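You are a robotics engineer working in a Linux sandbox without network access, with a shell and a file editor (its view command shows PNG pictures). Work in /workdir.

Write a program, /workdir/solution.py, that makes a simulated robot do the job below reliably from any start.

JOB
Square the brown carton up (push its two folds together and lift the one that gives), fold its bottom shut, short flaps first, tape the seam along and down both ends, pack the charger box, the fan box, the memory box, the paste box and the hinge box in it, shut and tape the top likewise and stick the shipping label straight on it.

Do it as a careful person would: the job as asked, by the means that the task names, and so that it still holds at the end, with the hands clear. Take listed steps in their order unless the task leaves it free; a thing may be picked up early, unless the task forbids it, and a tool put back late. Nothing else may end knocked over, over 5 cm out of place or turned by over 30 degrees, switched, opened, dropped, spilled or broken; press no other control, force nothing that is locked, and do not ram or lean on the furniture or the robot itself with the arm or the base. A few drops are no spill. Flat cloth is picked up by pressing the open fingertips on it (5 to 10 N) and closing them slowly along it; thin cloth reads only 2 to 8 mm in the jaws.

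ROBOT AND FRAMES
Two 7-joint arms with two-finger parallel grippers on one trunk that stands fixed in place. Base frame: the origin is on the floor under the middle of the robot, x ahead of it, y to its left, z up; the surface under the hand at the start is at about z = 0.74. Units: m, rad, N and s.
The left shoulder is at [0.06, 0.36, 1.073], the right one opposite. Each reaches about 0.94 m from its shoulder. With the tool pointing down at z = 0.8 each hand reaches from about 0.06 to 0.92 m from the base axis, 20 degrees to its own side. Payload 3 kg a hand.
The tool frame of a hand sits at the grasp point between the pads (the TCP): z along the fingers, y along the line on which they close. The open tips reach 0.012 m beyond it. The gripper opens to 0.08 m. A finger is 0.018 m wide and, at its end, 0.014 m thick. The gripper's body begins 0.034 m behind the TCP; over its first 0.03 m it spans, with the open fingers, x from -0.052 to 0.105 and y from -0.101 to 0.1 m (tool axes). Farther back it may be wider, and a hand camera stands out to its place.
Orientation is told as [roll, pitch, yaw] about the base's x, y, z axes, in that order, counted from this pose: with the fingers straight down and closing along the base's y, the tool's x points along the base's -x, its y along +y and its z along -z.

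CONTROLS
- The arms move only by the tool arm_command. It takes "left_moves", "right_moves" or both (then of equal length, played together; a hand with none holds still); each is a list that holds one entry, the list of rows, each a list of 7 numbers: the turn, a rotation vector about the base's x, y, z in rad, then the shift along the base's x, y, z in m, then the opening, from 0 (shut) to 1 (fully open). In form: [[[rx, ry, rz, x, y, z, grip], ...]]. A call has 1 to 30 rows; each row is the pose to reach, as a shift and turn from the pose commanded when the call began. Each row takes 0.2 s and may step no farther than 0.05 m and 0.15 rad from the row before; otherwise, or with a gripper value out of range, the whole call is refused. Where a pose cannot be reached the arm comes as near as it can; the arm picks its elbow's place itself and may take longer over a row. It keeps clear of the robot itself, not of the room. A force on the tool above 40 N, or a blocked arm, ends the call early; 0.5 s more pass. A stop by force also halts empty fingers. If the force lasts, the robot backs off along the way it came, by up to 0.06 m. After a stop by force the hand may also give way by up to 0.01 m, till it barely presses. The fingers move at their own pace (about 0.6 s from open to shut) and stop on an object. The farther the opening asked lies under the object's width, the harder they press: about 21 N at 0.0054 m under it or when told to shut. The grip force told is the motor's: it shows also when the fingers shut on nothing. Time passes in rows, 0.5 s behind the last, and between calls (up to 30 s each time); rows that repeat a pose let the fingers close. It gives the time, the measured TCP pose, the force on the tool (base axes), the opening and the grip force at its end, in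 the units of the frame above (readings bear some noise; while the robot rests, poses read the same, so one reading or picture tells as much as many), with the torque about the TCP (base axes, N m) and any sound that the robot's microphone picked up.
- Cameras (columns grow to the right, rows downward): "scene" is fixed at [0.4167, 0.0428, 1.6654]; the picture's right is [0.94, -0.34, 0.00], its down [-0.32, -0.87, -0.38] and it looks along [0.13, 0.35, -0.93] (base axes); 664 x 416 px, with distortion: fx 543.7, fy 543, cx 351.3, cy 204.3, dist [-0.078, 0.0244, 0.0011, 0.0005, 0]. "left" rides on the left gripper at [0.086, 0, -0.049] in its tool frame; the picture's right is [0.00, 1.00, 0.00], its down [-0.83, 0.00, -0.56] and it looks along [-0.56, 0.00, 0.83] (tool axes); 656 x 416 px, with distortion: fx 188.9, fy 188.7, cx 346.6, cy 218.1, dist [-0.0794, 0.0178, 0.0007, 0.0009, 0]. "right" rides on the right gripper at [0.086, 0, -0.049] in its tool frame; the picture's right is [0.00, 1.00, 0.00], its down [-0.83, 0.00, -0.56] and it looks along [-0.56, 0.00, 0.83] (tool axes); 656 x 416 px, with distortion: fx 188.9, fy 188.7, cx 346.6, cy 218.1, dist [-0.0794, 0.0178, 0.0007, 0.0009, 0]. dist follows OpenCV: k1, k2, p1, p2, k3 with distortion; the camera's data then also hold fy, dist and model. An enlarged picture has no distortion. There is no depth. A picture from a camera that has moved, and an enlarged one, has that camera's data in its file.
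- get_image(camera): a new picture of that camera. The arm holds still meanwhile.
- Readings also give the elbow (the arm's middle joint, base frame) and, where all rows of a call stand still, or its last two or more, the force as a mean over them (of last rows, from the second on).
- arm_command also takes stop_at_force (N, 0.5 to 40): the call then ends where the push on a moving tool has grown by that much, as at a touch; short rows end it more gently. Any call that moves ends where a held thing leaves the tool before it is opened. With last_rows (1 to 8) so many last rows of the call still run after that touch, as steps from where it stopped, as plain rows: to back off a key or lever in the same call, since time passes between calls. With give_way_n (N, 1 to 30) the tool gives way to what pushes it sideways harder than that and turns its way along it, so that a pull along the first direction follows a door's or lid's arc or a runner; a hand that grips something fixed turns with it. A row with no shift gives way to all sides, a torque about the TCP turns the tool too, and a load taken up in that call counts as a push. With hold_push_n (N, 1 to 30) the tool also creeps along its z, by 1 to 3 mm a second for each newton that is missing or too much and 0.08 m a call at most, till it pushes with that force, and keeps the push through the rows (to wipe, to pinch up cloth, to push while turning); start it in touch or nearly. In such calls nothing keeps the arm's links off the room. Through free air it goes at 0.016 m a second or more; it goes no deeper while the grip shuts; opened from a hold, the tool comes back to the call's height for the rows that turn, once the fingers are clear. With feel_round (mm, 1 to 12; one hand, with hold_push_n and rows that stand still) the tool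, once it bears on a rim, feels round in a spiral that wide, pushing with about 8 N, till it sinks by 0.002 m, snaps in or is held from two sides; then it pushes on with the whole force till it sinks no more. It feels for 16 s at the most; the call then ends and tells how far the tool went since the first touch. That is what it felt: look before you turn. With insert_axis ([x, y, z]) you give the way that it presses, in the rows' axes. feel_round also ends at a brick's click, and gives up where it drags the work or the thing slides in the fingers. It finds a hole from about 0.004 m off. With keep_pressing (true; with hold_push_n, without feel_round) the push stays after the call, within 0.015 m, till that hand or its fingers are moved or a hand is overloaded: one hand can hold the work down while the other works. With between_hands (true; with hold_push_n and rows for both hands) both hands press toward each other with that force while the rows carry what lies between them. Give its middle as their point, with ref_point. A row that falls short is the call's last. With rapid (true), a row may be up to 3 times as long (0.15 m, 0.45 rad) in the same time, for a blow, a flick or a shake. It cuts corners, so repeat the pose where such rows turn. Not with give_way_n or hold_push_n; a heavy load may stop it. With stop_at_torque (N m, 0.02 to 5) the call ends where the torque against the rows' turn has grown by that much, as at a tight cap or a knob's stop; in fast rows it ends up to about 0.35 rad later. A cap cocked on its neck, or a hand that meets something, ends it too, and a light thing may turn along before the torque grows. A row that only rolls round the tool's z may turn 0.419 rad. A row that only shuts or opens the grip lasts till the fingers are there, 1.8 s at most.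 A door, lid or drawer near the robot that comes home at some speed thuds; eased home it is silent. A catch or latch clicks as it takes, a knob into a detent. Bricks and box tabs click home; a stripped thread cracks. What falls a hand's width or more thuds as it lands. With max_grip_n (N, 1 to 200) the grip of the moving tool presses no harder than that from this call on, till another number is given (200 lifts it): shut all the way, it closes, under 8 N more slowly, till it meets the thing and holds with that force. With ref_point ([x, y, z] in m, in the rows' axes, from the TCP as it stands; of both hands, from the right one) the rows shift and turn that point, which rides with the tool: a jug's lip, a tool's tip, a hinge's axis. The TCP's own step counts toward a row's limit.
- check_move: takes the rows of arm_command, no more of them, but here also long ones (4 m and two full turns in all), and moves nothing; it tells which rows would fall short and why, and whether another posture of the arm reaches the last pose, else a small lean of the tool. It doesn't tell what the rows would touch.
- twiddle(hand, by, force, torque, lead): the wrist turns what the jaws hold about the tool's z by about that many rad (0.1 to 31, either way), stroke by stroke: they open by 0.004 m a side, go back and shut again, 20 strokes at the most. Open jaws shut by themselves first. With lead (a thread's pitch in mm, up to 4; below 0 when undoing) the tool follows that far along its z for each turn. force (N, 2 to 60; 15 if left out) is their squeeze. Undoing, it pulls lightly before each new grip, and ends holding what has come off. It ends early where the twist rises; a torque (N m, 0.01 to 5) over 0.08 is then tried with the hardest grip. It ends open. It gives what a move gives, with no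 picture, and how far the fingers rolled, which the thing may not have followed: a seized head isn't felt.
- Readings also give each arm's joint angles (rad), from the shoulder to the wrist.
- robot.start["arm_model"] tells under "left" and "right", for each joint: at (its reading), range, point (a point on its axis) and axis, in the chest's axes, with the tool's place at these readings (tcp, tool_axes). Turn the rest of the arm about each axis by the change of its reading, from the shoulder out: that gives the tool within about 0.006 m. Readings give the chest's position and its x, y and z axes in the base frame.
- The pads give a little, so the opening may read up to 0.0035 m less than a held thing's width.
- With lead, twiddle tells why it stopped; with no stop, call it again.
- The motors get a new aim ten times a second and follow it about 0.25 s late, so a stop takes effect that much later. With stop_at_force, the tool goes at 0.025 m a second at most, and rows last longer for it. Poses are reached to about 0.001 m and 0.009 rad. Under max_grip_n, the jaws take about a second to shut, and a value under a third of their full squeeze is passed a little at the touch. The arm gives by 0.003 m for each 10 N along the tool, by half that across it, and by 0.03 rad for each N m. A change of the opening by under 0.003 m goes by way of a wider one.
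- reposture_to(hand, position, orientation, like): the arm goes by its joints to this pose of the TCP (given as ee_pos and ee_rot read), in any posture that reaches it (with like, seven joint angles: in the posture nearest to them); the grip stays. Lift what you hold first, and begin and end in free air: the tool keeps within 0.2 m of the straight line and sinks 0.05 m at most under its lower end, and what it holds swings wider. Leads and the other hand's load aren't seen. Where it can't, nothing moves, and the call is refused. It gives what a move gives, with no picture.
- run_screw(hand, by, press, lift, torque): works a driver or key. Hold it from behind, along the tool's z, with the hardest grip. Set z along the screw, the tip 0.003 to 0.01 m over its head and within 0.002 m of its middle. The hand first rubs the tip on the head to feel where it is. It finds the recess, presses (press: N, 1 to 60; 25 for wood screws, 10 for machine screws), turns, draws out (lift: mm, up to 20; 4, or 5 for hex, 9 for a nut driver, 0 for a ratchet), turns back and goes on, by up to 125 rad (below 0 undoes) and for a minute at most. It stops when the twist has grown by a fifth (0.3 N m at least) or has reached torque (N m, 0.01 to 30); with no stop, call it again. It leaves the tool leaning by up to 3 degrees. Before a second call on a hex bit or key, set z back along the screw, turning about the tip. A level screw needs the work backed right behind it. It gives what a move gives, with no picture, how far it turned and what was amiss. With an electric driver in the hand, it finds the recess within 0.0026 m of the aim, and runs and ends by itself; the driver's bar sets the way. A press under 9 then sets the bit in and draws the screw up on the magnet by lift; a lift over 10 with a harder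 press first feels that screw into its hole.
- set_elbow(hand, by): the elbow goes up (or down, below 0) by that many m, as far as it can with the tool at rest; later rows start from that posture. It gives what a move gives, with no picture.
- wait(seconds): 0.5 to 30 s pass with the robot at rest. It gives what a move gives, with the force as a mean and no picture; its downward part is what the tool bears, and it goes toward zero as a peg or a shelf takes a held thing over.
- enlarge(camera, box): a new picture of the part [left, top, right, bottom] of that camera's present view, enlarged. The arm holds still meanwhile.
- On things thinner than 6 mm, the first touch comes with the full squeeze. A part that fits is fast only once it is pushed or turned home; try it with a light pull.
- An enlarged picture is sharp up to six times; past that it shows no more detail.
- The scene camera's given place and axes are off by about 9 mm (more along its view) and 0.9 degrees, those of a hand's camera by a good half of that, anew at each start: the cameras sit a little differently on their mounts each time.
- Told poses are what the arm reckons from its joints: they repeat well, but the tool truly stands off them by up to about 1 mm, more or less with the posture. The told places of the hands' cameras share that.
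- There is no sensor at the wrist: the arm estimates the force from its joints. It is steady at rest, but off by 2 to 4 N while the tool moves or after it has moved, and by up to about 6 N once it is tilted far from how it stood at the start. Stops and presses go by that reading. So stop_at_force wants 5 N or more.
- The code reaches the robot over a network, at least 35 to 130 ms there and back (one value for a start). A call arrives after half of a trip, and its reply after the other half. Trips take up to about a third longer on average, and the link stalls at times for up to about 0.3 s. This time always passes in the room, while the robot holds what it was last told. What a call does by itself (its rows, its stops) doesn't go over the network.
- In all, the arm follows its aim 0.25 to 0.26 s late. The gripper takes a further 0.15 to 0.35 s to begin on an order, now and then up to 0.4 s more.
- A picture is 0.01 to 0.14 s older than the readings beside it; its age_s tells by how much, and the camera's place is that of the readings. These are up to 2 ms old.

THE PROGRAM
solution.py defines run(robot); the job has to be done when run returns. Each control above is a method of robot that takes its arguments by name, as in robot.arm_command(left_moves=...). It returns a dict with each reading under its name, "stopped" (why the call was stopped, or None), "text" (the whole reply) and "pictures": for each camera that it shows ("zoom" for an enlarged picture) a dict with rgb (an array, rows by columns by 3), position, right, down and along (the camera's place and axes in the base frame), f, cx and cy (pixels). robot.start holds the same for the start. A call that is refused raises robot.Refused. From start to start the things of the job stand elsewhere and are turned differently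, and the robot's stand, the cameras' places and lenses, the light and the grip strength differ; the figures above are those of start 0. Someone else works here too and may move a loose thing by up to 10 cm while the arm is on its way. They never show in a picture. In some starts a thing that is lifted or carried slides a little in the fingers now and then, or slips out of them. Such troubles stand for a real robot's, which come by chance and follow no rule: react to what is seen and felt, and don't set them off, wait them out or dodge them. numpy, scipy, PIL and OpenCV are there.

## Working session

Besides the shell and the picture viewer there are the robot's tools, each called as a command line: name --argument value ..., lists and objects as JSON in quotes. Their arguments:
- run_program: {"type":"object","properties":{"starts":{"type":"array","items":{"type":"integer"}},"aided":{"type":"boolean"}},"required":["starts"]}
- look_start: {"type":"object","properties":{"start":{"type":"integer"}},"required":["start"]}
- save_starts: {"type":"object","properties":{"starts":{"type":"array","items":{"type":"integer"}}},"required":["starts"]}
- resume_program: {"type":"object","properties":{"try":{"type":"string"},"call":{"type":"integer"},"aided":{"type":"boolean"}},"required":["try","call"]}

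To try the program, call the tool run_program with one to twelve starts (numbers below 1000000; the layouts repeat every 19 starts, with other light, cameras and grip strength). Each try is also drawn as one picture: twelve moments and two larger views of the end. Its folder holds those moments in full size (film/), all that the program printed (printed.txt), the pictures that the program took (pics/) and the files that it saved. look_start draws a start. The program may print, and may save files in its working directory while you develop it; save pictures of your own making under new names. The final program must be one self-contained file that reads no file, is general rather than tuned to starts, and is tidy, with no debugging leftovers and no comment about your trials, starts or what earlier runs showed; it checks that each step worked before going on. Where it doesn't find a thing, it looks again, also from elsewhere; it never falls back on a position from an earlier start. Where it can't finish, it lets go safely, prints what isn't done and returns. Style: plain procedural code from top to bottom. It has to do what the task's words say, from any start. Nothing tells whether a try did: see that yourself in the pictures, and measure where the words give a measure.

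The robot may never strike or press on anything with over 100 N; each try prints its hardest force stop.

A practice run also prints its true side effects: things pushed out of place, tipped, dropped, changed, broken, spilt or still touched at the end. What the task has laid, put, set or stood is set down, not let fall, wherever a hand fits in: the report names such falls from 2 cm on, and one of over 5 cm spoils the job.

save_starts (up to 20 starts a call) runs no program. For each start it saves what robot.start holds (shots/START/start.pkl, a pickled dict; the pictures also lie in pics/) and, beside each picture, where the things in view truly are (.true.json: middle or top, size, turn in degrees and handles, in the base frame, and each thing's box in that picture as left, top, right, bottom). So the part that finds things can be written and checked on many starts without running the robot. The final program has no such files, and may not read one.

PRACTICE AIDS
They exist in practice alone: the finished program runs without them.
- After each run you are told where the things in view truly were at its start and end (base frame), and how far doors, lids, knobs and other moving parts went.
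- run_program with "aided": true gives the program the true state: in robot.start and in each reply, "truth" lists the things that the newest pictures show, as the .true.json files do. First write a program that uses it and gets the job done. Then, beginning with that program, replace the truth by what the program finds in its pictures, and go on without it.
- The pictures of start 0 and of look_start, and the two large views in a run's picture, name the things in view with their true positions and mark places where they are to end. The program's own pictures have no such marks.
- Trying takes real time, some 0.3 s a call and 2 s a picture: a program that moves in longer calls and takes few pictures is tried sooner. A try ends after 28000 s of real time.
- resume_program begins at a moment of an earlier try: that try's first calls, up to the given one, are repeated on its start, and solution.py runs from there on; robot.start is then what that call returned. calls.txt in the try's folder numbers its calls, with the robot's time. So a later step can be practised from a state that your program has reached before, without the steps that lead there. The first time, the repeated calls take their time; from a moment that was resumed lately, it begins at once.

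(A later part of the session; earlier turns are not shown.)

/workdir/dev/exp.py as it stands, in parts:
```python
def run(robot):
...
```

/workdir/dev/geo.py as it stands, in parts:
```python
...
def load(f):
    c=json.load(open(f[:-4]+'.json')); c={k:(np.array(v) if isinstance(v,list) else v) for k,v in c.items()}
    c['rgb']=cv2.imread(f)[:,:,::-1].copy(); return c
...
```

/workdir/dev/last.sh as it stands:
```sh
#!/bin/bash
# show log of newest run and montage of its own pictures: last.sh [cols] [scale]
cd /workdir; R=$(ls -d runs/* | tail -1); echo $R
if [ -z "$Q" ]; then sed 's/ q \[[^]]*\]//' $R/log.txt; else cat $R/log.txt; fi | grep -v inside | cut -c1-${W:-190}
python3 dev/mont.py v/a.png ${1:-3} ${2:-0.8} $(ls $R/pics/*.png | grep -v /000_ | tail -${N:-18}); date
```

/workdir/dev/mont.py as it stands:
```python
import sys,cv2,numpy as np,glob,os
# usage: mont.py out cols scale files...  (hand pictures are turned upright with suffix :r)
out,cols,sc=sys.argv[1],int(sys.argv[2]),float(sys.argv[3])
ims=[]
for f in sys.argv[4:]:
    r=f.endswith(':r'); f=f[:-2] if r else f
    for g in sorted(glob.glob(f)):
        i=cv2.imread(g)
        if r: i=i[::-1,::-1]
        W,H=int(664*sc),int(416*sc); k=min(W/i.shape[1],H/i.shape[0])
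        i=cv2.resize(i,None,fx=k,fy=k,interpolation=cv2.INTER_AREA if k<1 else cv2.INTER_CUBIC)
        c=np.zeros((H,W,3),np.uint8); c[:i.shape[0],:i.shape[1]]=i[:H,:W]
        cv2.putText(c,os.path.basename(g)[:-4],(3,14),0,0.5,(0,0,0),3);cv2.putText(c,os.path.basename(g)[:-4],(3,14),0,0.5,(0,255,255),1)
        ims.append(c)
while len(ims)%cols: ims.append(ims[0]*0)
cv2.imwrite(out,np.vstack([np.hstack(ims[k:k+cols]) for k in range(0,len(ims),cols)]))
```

resume_program --try "019_start13" --call 93 --aided true

```text
start 13: the program ran to its end; ended at 198 s after 10 calls; force stops 0; side effects: none; picture: runs/020_start13/film.png
truly, at the start (base frame, m): brown carton middle [0.477, 0.163, 0.742], turned -69.0 degrees; charger box middle [0.714, 0.407, 0.755], turned -72.0 degrees; brown carton inside top [0.44, 0.149, 0.818], turned -69.0 degrees; fan box middle [0.739, 0.224, 0.751], turned -98.0 degrees; memory box middle [0.667, 0.14, 0.749], turned -83.0 degrees; paste box middle [0.739, 0.104, 0.752], turned -70.0 degrees; hinge box middle [0.735, -0.013, 0.752], turned 29.0 degrees; shipping label middle [0.48, 0.459, 0.815], turned -92.0 degrees; label feeder middle [0.506, 0.458, 0.777], turned -92.0 degrees; brown carton left top flap middle [0.538, 0.225, 0.748], turned to 0.0 degrees (shut 90.0, open 0.0); brown carton left wall middle [0.464, 0.196, 0.748], turned to 2.0 degrees (shut 90.0, open 0.0); brown carton back top flap middle [0.609, 0.054, 0.751], turned to 0.0 degrees (shut 90.0, open 0.0); brown carton front top flap middle [0.555, 0.194, 0.742], turned to 0.0 degrees (shut 90.0, open 0.0); brown carton left bottom flap middle [0.389, 0.167, 0.748], turned to 0.0 degrees (shut 90.0, open 0.0); brown carton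 back wall middle [0.531, 0.024, 0.751], turned to 178.0 degrees (shut 90.0, open 0.0); red tape gun middle [0.552, -0.161, 0.769], turned 10.0 degrees
truly, at the end (base frame, m): brown carton middle [0.5, 0.141, 0.861], turned -179.0 degrees; charger box middle [0.714, 0.407, 0.755], turned -72.0 degrees; brown carton inside top [0.501, 0.064, 0.901], turned -179.0 degrees; hinge box middle [0.735, -0.013, 0.752], turned 29.0 degrees; shipping label middle [0.48, 0.459, 0.815], turned -92.0 degrees; brown carton right wall middle [0.386, 0.062, 0.861], turned to 87.4 degrees (shut 90.0, open 0.0); brown carton right bottom flap middle [0.424, 0.061, 0.903], turned to 90.8 degrees (shut 90.0, open 0.0); brown carton right top flap middle [0.386, 0.062, 0.782], turned to -0.0 degrees (shut 90.0, open 0.0); brown carton left wall middle [0.61, 0.066, 0.861], turned to 87.4 degrees (shut 90.0, open 0.0); brown carton front bottom flap middle [0.5, 0.103, 0.907], turned to 90.3 degrees (shut 90.0, open 0.0); brown carton back bottom flap middle [0.495, 0.025, 0.907], turned to 90.3 degrees (shut 90.0, open 0.0); brown carton back wall middle [0.496, -0.013, 0.861], turned to 92.6 degrees (shut 90.0, open 0.0); brown carton back top flap middle [0.496, -0.012, 0.778], turned to 0.5 degrees (shut 90.0, open 0.0); brown carton front top flap middle [0.5, 0.14, 0.778], turned to 1.3 degrees (shut 90.0, open 0.0); carton leaflet middle [0.912, 0.099, 0.873], turned -95.0 degrees; red tape gun middle [0.553, -0.16, 0.769], turned 10.0 degrees
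truly, parts that move: brown carton left top flap turns from 90 (shut) to 0 (open) degrees: 0 at the start, 0 to 0 on the way, 0 at the end; brown carton left wall turns from 90 (shut) to 0 (open) degrees: 2 at the start, 2 to 87.4 on the way, 87.4 at the end; brown carton back top flap turns from 90 (shut) to 0 (open) degrees: 0 at the start, 0 to 1.5 on the way, 0.5 at the end; brown carton front top flap turns from 90 (shut) to 0 (open) degrees: 0 at the start, 0 to 1.3 on the way, 1.3 at the end; brown carton left bottom flap turns from 90 (shut) to 0 (open) degrees: 0 at the start, 0 to 90.2 on the way, 90.2 at the end; brown carton back wall turns from 90 (shut) to 0 (open) degrees: 178 at the start, 92.6 to 178 on the way, 92.6 at the end; brown carton right bottom flap turns from 90 (shut) to 0 (open) degrees: 90.8 at the start, 90.8 to 90.8 on the way, 90.8 at the end; brown carton right wall turns from 90 (shut) to 0 (open) degrees: 87.4 at the start, 87.4 to 87.4 on the way, 87.4 at the end
```

```bash
cd /workdir && N=9 dev/last.sh 3 0.7 | grep -v '^#' ; R=$(ls -d runs/* | tail -1); python3 dev/mont.py v/a.png 2 0.9 $(ls $R/pics/*zoom.png | tail -4)
```

```text
runs/020_start13
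  pic#99 bbf=90.3 btf=0.5 bw=92.6 fbf=90.3 lw=87.4 rbf=90.8 rw=87.4
      C [0.5, 0.141, 0.861] yaw -179.0 tilt 90 [0.816, 0.907]
      red tape gun [0.553, -0.16, 0.769] yaw 10.0 tilt 0 [0.74, 0.798]
  peek#102 bbf=90.3 btf=0.5 bw=92.6 fbf=90.3 ftf=1.3 lw=87.4 rbf=90.8 rtf=-0.0 rw=87.4
      C [0.5, 0.141, 0.861] yaw -179.0 tilt 90 [0.816, 0.907] 
     left hand out of reach, approached as far as the arm can row 18 (row 18: the arm would meet the other arm; short by 0.008 m and 0.105 rad)
ABORT move failed
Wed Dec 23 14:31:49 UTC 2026
```

View /workdir/v/a.png

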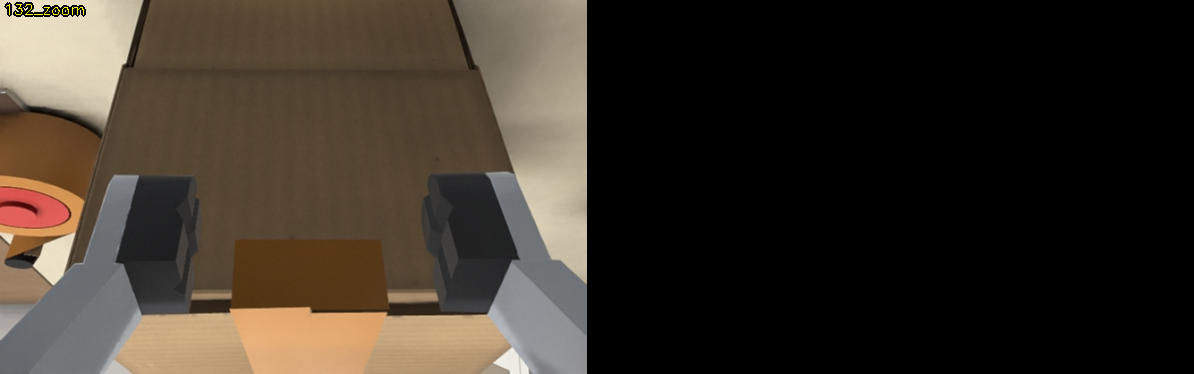

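```bash
cd /workdir
python3 - <<'E'
import json, numpy as np
for s in range(19):
    T={}
    for k in ('scene','left','right'):
        for t in json.load(open(f'/workdir/shots/{s}/pics/000_{k}.true.json'))['things']: T[t['name']]=t
    off=np.array(T['red tape gun']['centre'][:2])-[.552,-.161]; out=[]
    for n in ('charger','fan','memory','paste','hinge'):
        t=T.get(n+' box')
        if not t: out.append(n[0]+' ?'); continue
        p=np.array(t['centre'][:2])-off; a=np.radians(t['yaw'])
        ex=lambda a:(abs(np.sin(a))*.085+.02, abs(np.cos(a))*.085+.02)
        cl=max(min(.83-p[0]-ex(b)[0],.53-p[1]-ex(b)[1]) for b in ([a,a+np.pi/2] if n=='fan' else [a]))
        out.append('%s %.2f %.2f %4d%s'%(n[0],*p,t['yaw'],' !%d'%(cl*1000) if cl<.01 else ''))
    l=T.get('carton leaflet'); print(s,np.round(off,2),' | '.join(out),(np.round(np.array(l['centre'][:2])-off,3),l['yaw']) if l else '')
    if l and s<3: print(l)
E
```

```text
0 [0.  0.1] c 0.69 0.38 -118 | f 0.67 0.25 -119 | m 0.69 0.15  -87 | p 0.77 0.24  101 !-44 | h 0.69 0.03  -57 
1 [0. 0.] c 0.72 0.40   28 | f 0.70 0.23  -88 | m 0.70 0.14  -89 | p 0.66 0.03  -92 | h 0.73 -0.01  -15 (array([0.897, 0.14 ]), -90.0)
{'name': 'carton leaflet', 'centre': [0.897, 0.14, 0.873], 'size': [0.42, 0.193, 0.265], 'yaw': -90.0, 'tilt': 0, 'foot_top_z': [0.74, 1.005], 'box': [290, 225, 559, 386]}
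2 [0. 0.] c 0.72 0.46    0 !-34 | f 0.76 0.16  -39 !0 | m 0.68 0.38   98 | p 0.77 0.04  -91 !-39 | h 0.68 -0.00  -13 
3 [0.05 0.  ] c 0.67 0.43  147 !7 | f 0.69 0.26  -81 | m 0.69 0.16  110 | p 0.70 0.04   50 | h 0.82 -0.05 -116 !-86 
4 [0.05 0.  ] c 0.67 0.43 -117 | f 0.70 0.23  -88 | m 0.75 0.14   82 !-22 | p 0.73 0.04  -27 | h 0.68 0.30  160 
5 [-0.1   0.05] c 0.68 0.37  109 | f 0.72 0.25  170 | m 0.65 0.18  -85 | p 0.75 0.11   90 !-26 | h 0.74 0.01   50 !4 
6 [0. 0.] c 0.68 0.39    0 | f 0.73 0.24  -53 | m 0.69 0.13  -86 | p 0.76 0.12  -90 !-31 | h 0.66 0.01  -23 
7 [0. 0.] c 0.63 0.45  -50 !9 | f 0.75 0.23 -162 | m 0.70 0.14  -89 | p 0.77 0.10   90 !-40 | h 0.77 0.00   84 !-40 
8 [0. 0.] c 0.66 0.24   88 | f 0.73 0.20 -175 | m 0.71 0.11  -15 | p 0.71 0.03    3 | h 0.71 -0.02  -13 
9 [0.   0.05] c 0.69 0.39 -115 | f 0.72 0.21 -127 | m 0.68 0.12    9 | p 0.69 0.04  -24 | h 0.74 -0.03    1 
10 [0. 0.] c 0.75 0.38  171 | f 0.69 0.24 -162 | m 0.73 0.14 -178 | p 0.65 0.11  -91 | h 0.76 0.04   13 
11 [0.05 0.05] c 0.69 0.38 -105 | f 0.67 0.25  -64 | m 0.72 0.12  -79 !7 | p 0.69 0.04   26 | h 0.67 -0.03   -9 
12 [-0.05  0.05] c 0.70 0.43  -15 !-4 | f 0.68 0.32 -165 | m 0.66 0.08  101 | p 0.69 0.20   35 | h 0.76 -0.01   34 !3 
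13 [0. 0.] c 0.71 0.41  -72 | f 0.74 0.22  -98 | m 0.67 0.14  -83 | p 0.74 0.10  -70 !-8 | h 0.73 -0.01   29 
14 [0.   0.05] c 0.71 0.36 -103 | f 0.73 0.23  148 | m 0.70 0.14  -89 | p 0.70 0.05   -2 | h 0.71 -0.02   21 
15 [0. 0.] c 0.73 0.41   30 | f 0.74 0.25  142 | m 0.72 0.15   80 !7 | p 0.74 0.06   -5 | h 0.64 0.00   90 
16 [-0.05  0.05] c 0.71 0.37 -121 | f 0.70 0.23  -88 | m 0.68 0.12 -121 | p 0.70 0.05   -2 | h 0.70 -0.01    0 
17 [0.1 0. ] c 0.67 0.40   93 | f 0.70 0.24  -81 | m 0.71 0.13  178 | p 0.71 0.06  -15 | h 0.73 -0.00    1 
18 [0. 0.] c 0.77 0.39 -170 | f 0.65 0.36  -16 | m 0.76 0.19 -109 !-28 | p 0.67 0.11   22 | h 0.75 -0.03   10 
```

```bash
cd /workdir && ls && ls dev && cat dev/lib.py
```

```text
__pycache__
dev
pics
runs
shots
solution.py
start0
v
d.sh
dry.py
exp.py
exp_tape019.py
fitik.py
geo.py
kin.py
last.sh
lib.py
lib0.py
mk.sh
mont.py
steps.py
tail.py
import numpy as np, cv2, pickle, json
from scipy.spatial.transform import Rotation as Rot
np.set_printoptions(precision=4, suppress=True, linewidth=200)
R0 = np.diag([-1., 1., -1.])
A = lambda *v: np.array(v, float)
X, Y, Z = np.eye(3)
def rv(v): return Rot.from_rotvec(np.asarray(v, float)).as_matrix()
def Rx(d): return rv([np.radians(d), 0, 0])
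def Ry(d): return rv([0, np.radians(d), 0])
def Rz(d): return rv([0, 0, np.radians(d)])
def sind(d): return np.sin(np.radians(d))
def cosd(d): return np.cos(np.radians(d))
def unit(v):
    v = np.asarray(v, float); return v / np.linalg.norm(v)
def frame(z, y):
    z = unit(z); y = np.asarray(y, float); y = unit(y - z * (y @ z))
    return np.column_stack([np.cross(y, z), y, z])
def aim(z, x):
    return frame(z, np.cross(z, x))
S = {}; CMD = {}; HANDS = ('left', 'right')
LOG = open('log.txt', 'w')
def log(*a):
    print(*a, file=LOG, flush=True)
def take(r):
    S['r'] = r; S['n'] = S.get('n', -1) + 1
    for h in HANDS:
        if h + '_ee_pos' in r:
            S[h] = (np.array(r[h + '_ee_pos']), Rot.from_euler('xyz', r[h + '_ee_rot']).as_matrix() @ R0)
            S['q' + h] = np.array(r[h + '_joint angles']); S['F' + h] = np.array(r[h + '_force']); S['o' + h] = r[h + '_opening']
    return r
def init(robot, grips=None, n=0):
    S['robot'] = robot; take(robot.start); S['n'] = n
    if 'left' not in S: take(robot.wait(seconds=0.5))
    for i, h in enumerate(HANDS):
        CMD[h] = (*S[h], (0 if S['r'][h + '_grasp_force'] > 3 else min(1, S['o' + h] / 0.08)) if grips is None else grips[i])
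def sync(h): CMD[h] = (*S[h], CMD[h][2])
def move(left=None, right=None, v=0.2, w=0.7, **kw):
    T = {h: (t if isinstance(t, list) else [t]) for h, t in (('left', left), ('right', right)) if t is not None}
    m = max(len(t) for t in T.values()); last = dict(CMD); rows = {h: [] for h in T}
    for k in range(m):
        D = {}; n = 1
        for h, L in T.items():
            t = L[min(k, len(L) - 1)]; p, R, g = last[h]
            t = (np.array(t[0], float), t[1], t[2] if len(t) > 2 else g)
            d = t[0] - p; o = Rot.from_matrix(t[1] @ R.T).as_rotvec(); D[h] = (p, R, d, o, t[2]); last[h] = t
            n = max(n, int(np.ceil(max(np.linalg.norm(d) / (v * .2), np.linalg.norm(o) / (w * .2)) - 1e-6)))
        for h, (p, R, d, o, g) in D.items():
            rows[h] += [(p + d * i / n, rv(o * i / n) @ R, g) for i in range(1, n + 1)]
    N = len(next(iter(rows.values())))
    for s in range(0, N, 30):
        a = {}
        for h in T:
            p, R, g = CMD[h]
            a[h + '_moves'] = [[[*map(float, Rot.from_matrix(t[1] @ R.T).as_rotvec()), *map(float, t[0] - p), float(t[2])] for t in rows[h][s:s + 30]]]
        r = take(S['robot'].arm_command(**a, **kw))
        for h in T:
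            t = rows[h][s:s + 30][-1]; CMD[h] = t
            e = S[h][0] - t[0]; ea = np.linalg.norm(Rot.from_matrix(t[1] @ S[h][1].T).as_rotvec())
            log('#%d t%.0f' % (S['n'], r['time_s']), h[0], 'p', S[h][0], 'err', np.round(e * 1000, 1), '%.1f' % np.degrees(ea), 'F', r[h + '_force'], 'o', r[h + '_opening'], 'q', np.round(S['q' + h], 2), r['stopped'] or '')
            if r['stopped'] or np.linalg.norm(e) > 0.015 or ea > 0.1 or 'hold_push_n' in kw or 'give_way_n' in kw: sync(h)
        for k in r:
            if not any(x in k for x in ('_ee_', '_force', 'torque', 'opening', 'joint', 'elbow', 'chest', 'truth', 'pictures', 'text', 'time_s', 'stopped', 'stops so', 'mean force', 'hardest press')): log('    ', k, r[k])
        if any('out of reach' in k for k in r) or (r['stopped'] and 'stop_at_force' not in kw): raise RuntimeError('move failed')
        if r['stopped']: break
    return r
def rel(h, d, g=None):
    p, R, g0 = CMD[h]; return (p + np.array(d, float), R, g0 if g is None else g)
def grip(h, g, **kw):
    return move(**{h: [rel(h, [0, 0, 0], g)] * 2}, **kw)
def camlook(pos, at, right):
    al = unit(np.array(at) - np.array(pos)); rt = np.array(right, float); rt = unit(rt - al * (rt @ al)); dn = np.cross(al, rt)
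    C = np.column_stack([rt, dn, al]); Ct = np.column_stack([[0, 1, 0], [-.8276, 0, -.5613], [-.5613, 0, .8276]])
    R = Rot.from_matrix(C @ Ct.T).as_matrix()
    return (np.array(pos) - R @ np.array([0.086, 0, -0.049]), R)
TR = {}
def dry(): return getattr(S['robot'], 'dry', None) is True
def pic(*cams, show='carton'):
    if dry(): S['n'] += len(cams); return
    T = {}
    for c in cams:
        r = S['robot'].get_image(camera=c); S['n'] += 1
        for t in r.get('truth', []): T[t['name'].replace('brown carton', 'C')] = t
    TR.update(T)
    log('  pic#%d' % S['n'], ' '.join('%s=%s' % (''.join(w[0] for w in n.split()[1:]), t['now']) for n, t in sorted(T.items()) if 'now' in t))
    for n, t in T.items():
        if n in ('C', 'C inside') or (show != 'carton' and any(s in n for s in show.split())):
            log('     ', n, t.get('centre', t.get('top')), 'yaw', t.get('yaw'), 'tilt', t.get('tilt'), t.get('foot_top_z', ''))
    return r
def zoom(c, box):
    S['n'] += 1; return S['robot'].enlarge(camera=c, box=box)
def wait(s):
    r = take(S['robot'].wait(seconds=s)); log('#%d wait' % S['n'], 'FL', r['left_force'], r['left_ft_torque'], 'FR', r['right_force'], r['right_ft_torque']); return r
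def repost(h, p, R, like=None):
    kw = {} if like is None else {'like': [float(x) for x in like]}
    r = take(S['robot'].reposture_to(hand=h, position=[float(x) for x in p], orientation=[float(x) for x in Rot.from_matrix(R @ R0.T).as_euler('xyz')], **kw)); sync(h)
    log('#%d repost' % S['n'], h, S[h][0], 'q', np.round(S['q' + h], 2), r['stopped'] or ''); return r
def proj(c, P):
    P = np.asarray(P, float); d = P - c['position']; z = d @ c['along']; x = d @ c['right'] / z; y = d @ c['down'] / z
    if 'dist' in c:
        k1, k2, p1, p2, k3 = c['dist']; r2 = x * x + y * y; s = 1 + k1 * r2 + k2 * r2 * r2
        x, y = x * s + 2 * p1 * x * y + p2 * (r2 + 2 * x * x), y * s + p1 * (r2 + 2 * y * y) + 2 * p2 * x * y
    return np.stack([c['f'] * x + c['cx'], c.get('fy', c['f']) * y + c['cy']], -1)
CAM = {}
def camnow(c):
    if c not in CAM:
        CAM[c] = (S['robot'].get_image(camera=c)['pictures'][c], S.get(c)); S['n'] += 1
    k, pose = CAM[c]
    if c == 'scene': return k
    M = S[c][1] @ pose[1].T
    return dict(k, position=S[c][0] + M @ (k['position'] - pose[0]), **{a: M @ k[a] for a in ('right', 'down', 'along')})
def peek(c, P, size=0.2, show='carton', quiet=False):
    if dry(): return
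    k = camnow(c); u, v = proj(k, P); w = max(40, size / 2 * k['f'] / ((np.array(P) - k['position']) @ k['along'])); h = w * .63
    r = zoom(c, [int(max(0, u - w)), int(max(0, v - h)), int(min(655, u + w)), int(min(415, v + h))])
    T = {t['name'].replace('brown carton', 'C'): t for t in r.get('truth', [])}; TR.update(T)
    if quiet: return r
    log('  peek#%d' % S['n'], ' '.join('%s=%s' % (''.join(w[0] for w in n.split()[1:]), t['now']) for n, t in sorted(T.items()) if 'now' in t))
    for n, t in T.items():
        if n in ('C', 'C inside') or (show != 'carton' and any(s in n for s in show.split())):
            log('     ', n, t.get('centre', t.get('top')), 'yaw', t.get('yaw'), 'tilt', t.get('tilt'), t.get('foot_top_z', ''), t.get('size') if 'gun' not in n and n[0] != 'C' else '')
    return r
gp = A(-0.042,-0.017,0.002)
def gun(roller, lean, az=90):
    xg = -A(0,cosd(lean),sind(lean)); zg = -X; Gm = Rz(az)@np.column_stack([xg, np.cross(zg,xg), zg])
    return (A(*roller) + Gm @ (gp - A(0.1415,-0.0505,0)), Gm @ R0)
```

```bash
cd /workdir && cat dev/steps.py && cat dev/exp_tape019.py && cat dev/tail.py dev/mk.sh dev/d.sh dev/last.sh
```

```text
ZT = 0.74
def flat_truth():
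    T = {t['name']: t for t in S['robot'].start['truth']}['brown carton inside']
    yaw = T['yaw'] + 90; G = Rz(yaw)
    return A(*T['top'][:2], ZT) + G @ A(0.04, -0.075, 0), yaw
def drag(c, yaw, c2):
    def P(c, yaw, s, z): return (c + Rz(yaw) @ A(0, s, z), Rz(yaw) @ R0, 0)
    move(left=P(c, yaw, 0.14, 0.12), right=P(c, yaw, -0.11, 0.12))
    move(left=P(c, yaw, 0.14, 0.03), right=P(c, yaw, -0.11, 0.03), v=0.12)
    move(left=P(c, yaw, 0.14, 0.017), right=P(c, yaw, -0.11, 0.020), v=0.02)
    move(left=[P(c+(c2-c)*k, yaw*(1-k), 0.14, 0.017) for k in (.25,.5,.75,1)], right=[P(c+(c2-c)*k, yaw*(1-k), -0.11, 0.020) for k in (.25,.5,.75,1)], v=0.06)
    move(left=rel('left', 0.12*Z), right=rel('right', 0.12*Z))

def square(c, goal, over):
    e = A(0.009, 0, 0.0122); off = -0.026
    def hand(s, P, lean, D=np.eye(3)):
        R = D @ Rx(-s*lean) @ aim(-Z, -s*Y); return (P - R @ e, R, 0.05)
    x = c[0] + off; yl = c[1] + 0.185; yr = c[1] - 0.185
    L = lambda y, z: hand(1, A(x, y, z), 8)
    Rr = lambda y, z: hand(-1, A(x, y, z), 10)
    move(left=L(yl+0.006,0.86), right=Rr(yr-0.006,0.86))
    move(left=L(yl+0.006,0.75), right=Rr(yr-0.006,0.75), v=0.1)
    move(left=L(yl+0.006,0.7405), right=Rr(yr-0.006,0.741), v=0.015)
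    zl = (S['left'][0] + S['left'][1] @ e)[2] + 0.0005; zr = (S['right'][0] + S['right'][1] @ e)[2] + 0.0056; log('zl', zl, 'zr', zr)
    move(left=L(yl+0.006,zl), right=Rr(yr-0.006,zr), v=0.03)
    sq = 0.004
    move(left=L(yl-sq,zl), right=Rr(yr+sq,zr), v=0.02)
    move(right=[Rr(yl - 0.22 - 0.15*cosd(a) + sq, zr + 0.15*(sind(a) - sind(2))) for a in (3,4,5,6,8,10,12,15,18,21,24)])
    diag = lambda a: np.sqrt(.22**2 + .15**2 + 2*.22*.15*cosd(a))
    def both(m, a, tilt, ll, lr, up):
        D = Ry(up) @ Rx(-tilt); h = diag(a)/2 - np.interp(a, [24, 90, 130], [sq, 0.002, 0])
        return [hand(s, m + D @ A(off, s*h, 0), l, Ry(up)) for s, l in ((1, ll), (-1, lr))]
    def sweep(k0, k1, n):
        K = [A(*k0) + (A(*k1) - A(*k0)) * i / n for i in range(1, n + 1)]
        P = [both(k[:3], *k[3:]) for k in K]; move(left=[p[0] for p in P], right=[p[1] for p in P])
        peek('scene', c+0.12*Z, 0.7)
    t0 = np.degrees(np.arctan2(.15*sind(24), .22+.15*cosd(24)))
    K = [(c[0], yl - (.22+.15*cosd(24))/2, zl + .075*sind(24), 24, t0, 8, 10, 0),
         (c[0], goal[1]-0.02, 0.88, 30, 9, 18, 18, 0),
         (goal[0], goal[1]-0.03, 0.94, 75, -5, 62, 62, 0),
         (goal[0], goal[1]-0.02, 0.94, 80, -5, 64, 64, 90),
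         (goal[0], goal[1], 0.867, over, -12, 66, 66, 90),
         (goal[0], goal[1], 0.863, over-15, -12, 66, 66, 90),
         (goal[0], goal[1], 0.863, 75, -12, 66, 66, 90)]
    for k0, k1, n in zip(K, K[1:], (12, 20, 25, 20, 10, 20)): sweep(k0, k1, n)

def stand_truth(c, az):
    if dry(): return c, az
    TR.clear(); peek('scene', c + 0.13*Z, 0.6)
    t = TR['C']; az = (t['yaw'] + 90) % 180 - 90; n = Rz(az) @ Y
    other = [v['centre'] for k, v in TR.items() if 'back' in k or 'left' in k or 'right' in k]
    s = np.sign((np.mean(other, 0) - t['centre']) @ n)
    c = A(*t['centre']) + s * n * 0.0768; c[2] = ZT
    log('   carton at', c, az); return c, az
def recentre(c, az, c2, top):
    def P(c, az, s, z, g): return (c + Rz(az) @ A(s*0.07, s*0.0768, top - ZT + z), Rz(az) @ Ry(s*12) @ R0, g)
    def B(*K, **kw): return move(left=[P(k[0], k[1], 1, *k[2:]) for k in K], right=[P(k[0], k[1], -1, *k[2:]) for k in K], **kw)
    B((c, az, 0.04, .5), (c, az, -0.018, .5))
    B((c, az, -0.018, 0), (c, az, -0.018, 0))
    B((c, az, -0.008, 0), *[(c + (c2-c)*k, az*(1-k), -0.008, 0) for k in np.arange(1, 9)/8], (c2, 0, -0.017, 0))
    B((c2, 0, -0.017, .4), (c2, 0, -0.017, .4))
    B((c2, 0, 0.05, .4))

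def tip(P, n, R, g, finger=0):
    """tool pose with a fingertip (finger +-1 along tool y, 0 both) resting at P on a face with normal n"""
    ys = [s*(g*0.04 + d) for s in ((finger,) if finger else (1, -1)) for d in (0, 0.014)]
    K = np.array([(x, y, 0.0122) for x in (-0.009, 0.009) for y in ys]) @ R.T; m = K.mean(0)
    return (P - m - n * ((K - m) @ n).min(), R, g)
def short_flaps(c, zh, amax=158, skip=False):
    def P(s, a, dz=0):
        t = np.interp(a, [90, 150], [20, 14]); r = np.interp(a, [60, 130], [0.047, 0.035])
        R = aim(A(-s*sind(t), 0, -cosd(t)), s*Y); d = A(-s*sind(a), 0, cosd(a)); n = A(s*cosd(a), 0, sind(a))
        return tip(A(c[0] + s*0.11, c[1], zh + dz) + r*d + 0.0035*n, n, R, 1, np.sign(-s*R[0, 1]))
    def B(*K, **kw): return move(left=[P(1, *k) for k in K], right=[P(-1, *k) for k in K], **kw)
    if not skip: B((-20, 0.09), (-20,), *[(a,) for a in np.linspace(-10, amax, 15)]); peek('scene', c+0.15*Z, 0.6)
    wait(20)
    B((130,), (90,), (60, .08)); peek('scene', c+0.15*Z, 0.6)
def long_flaps(c, zh):
    def P(s, a, dz=0):
        t = np.interp(a, [0, 60], [25, 45]); r = np.interp(a, [45, 75], [0.06, 0.04])
        R = aim(A(0, -s*sind(t), -cosd(t)), s*Y); d = A(0, -s*sind(a), cosd(a)); n = A(0, s*cosd(a), sind(a))
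        return tip(A(c[0], c[1] + s*0.075, zh + dz) + r*d + 0.0035*n, n, R, 0.4)
    def B(*K, **kw): return move(left=[P(1, *k) for k in K], right=[P(-1, *k) for k in K], **kw)
    B((-20, 0.08), (-20,), *[(a,) for a in range(-10, 31, 5)]); peek('scene', c+0.15*Z, 0.5)
    B((35,), (40,)); B(*[(a,) for a in range(45, 91, 5)]); peek('scene', c+0.15*Z, 0.5)
    B((94,), (98,)); peek('scene', c+0.15*Z, 0.5); wait(10); B((70,), (45,), (30, .05)); peek('scene', c+0.15*Z, 0.5)
def hold_pose(c, top, x, dz, y=0, t=15, g=0.55):
    return tip(A(c[0] + x, c[1] + y, top + dz), Z, Ry(-t) @ R0, g)
def take_gun(gc, yaw):
    move(right=(gc + A(-0.02, -0.02, 0.25), Rz(yaw) @ R0, 0.55)); pic('right', show='gun')
    if not dry(): gc, yaw = A(*TR['red tape gun']['centre']), TR['red tape gun']['yaw']
    G = Rz(yaw); p = gc + G @ gp
    move(right=(p + 0.04*Z, G @ R0)); move(right=(p, G @ R0), v=0.05); grip('right', 0)
    move(right=(p + 0.3*Z, G @ R0))
def roller():
    p, R = S['right']; return p + R @ R0.T @ (A(0.1415, -0.0505, 0) - gp)
def rolled(P, a, e, F):
    """gun pose with the roller pressed by F on point P of a face whose normal is a degrees up from +x"""
    n = A(cosd(a), 0, sind(a)); P = P + 0.0115*n; k = np.cross(Y, P - gun(P, e)[0])
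    return gun(P - F*(0.0004*n + 0.03*k*(k @ n)), e)
def run(robot):
    init(robot, (.55, 0), 72)
    c = A(0.497, 0.062, ZT); top = 0.9088; far = A(c[0]+0.1135, c[1], top); near = A(c[0]-0.1135, c[1], top)
    def step(*K, v=0.04):
        r = move(right=[rolled(*k) for k in K], v=v); log('   roller', roller() - A(c[0], c[1], top), 'T', r['right_ft_torque']); return r
    for F in (4.5, 6, 7.5, 9):
        if 'heard' in step((far - 0.05*Z, 0, 88, F), (far - 0.043*Z, 0, 88, F)): break
    step((far - 0.006*Z, 0, 88, F))
    step(*[(far - A(.003, 0, .003), a, 88 - a/12, F) for a in (30, 60)], (far - 0.006*X, 90, 80, 9), (far - 0.05*X, 90, 80, 11))
    peek('scene', c + 0.17*Z, 0.4, show='gun')
    CMD['left'] = hold_pose(c, top, -0.08, -0.0053, t=25)
    move(left=[rel('left', 0.03*Z), (c + A(-0.05, 0.2, 0.24), R0)]); peek('scene', c + 0.17*Z, 0.4)
    step(*[(far - 0.05*X + k*(near + 0.056*X - far), 90, 80 - 42*k, 10 - 2*k) for k in np.arange(1, 7)/6]); peek('scene', c + 0.17*Z, 0.4, show='gun')
    move(left=[(c + A(0.06, 0.2, 0.24), R0), hold_pose(c, top, 0.07, 0.02, t=-10, g=.75)]); move(left=hold_pose(c, top, 0.07, -0.005, t=-10, g=.75), v=0.03)
    step(*[(near - A(-.003, 0, .003), a, 36, F) for a in (120, 150)], (near - 0.006*Z, 180, 35, F), (near - 0.055*Z, 180, 35, F)); peek('scene', c + 0.17*Z, 0.4, show='gun')
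    for e in (42, 48, 54, 60):
        r = step((near - 0.055*Z, 180, e, F)); peek('scene', near, 0.25, quiet=True)
        if r.get('heard', 'rip') != 'rip': break
    step((near - A(0.02, 0, 0.06), 180, e, 0)); peek('scene', near, 0.25, show='gun'); pic('left')

_run = run
def run(robot):
    try: _run(robot)
    except RuntimeError as e: log('ABORT', e)
#!/bin/bash
cd /workdir; cat dev/lib.py dev/steps.py dev/exp.py dev/tail.py > solution.py; python3 -m py_compile solution.py
#!/bin/bash
# build and dry-run: d.sh RUN CALL [verbose]
cd /workdir; dev/mk.sh; cd /tmp; python3 - "$@" <<'P'
import sys; sys.path[:0]=['/workdir','/workdir/dev']; sys.dont_write_bytecode=True
import dry, solution, pickle
a=sys.argv[1:]
if a[0].isdigit(): s=pickle.load(open('/workdir/shots/%s/start.pkl'%a[0],'rb')); q=s['left_joint angles'],s['right_joint angles']
else: q=dry.lastq(a[0],int(a[1]))
f=dry.Fake(*q,verbose=len(a)>2); solution.run(f); print('dry ok',f.n,'calls',round(f.t),'s')
P
#!/bin/bash
# show log of newest run and montage of its own pictures: last.sh [cols] [scale]
cd /workdir; R=$(ls -d runs/* | tail -1); echo $R
if [ -z "$Q" ]; then sed 's/ q \[[^]]*\]//' $R/log.txt; else cat $R/log.txt; fi | grep -v inside | cut -c1-${W:-190}
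python3 dev/mont.py v/a.png ${1:-3} ${2:-0.8} $(ls $R/pics/*.png | grep -v /000_ | tail -${N:-18}); date
```

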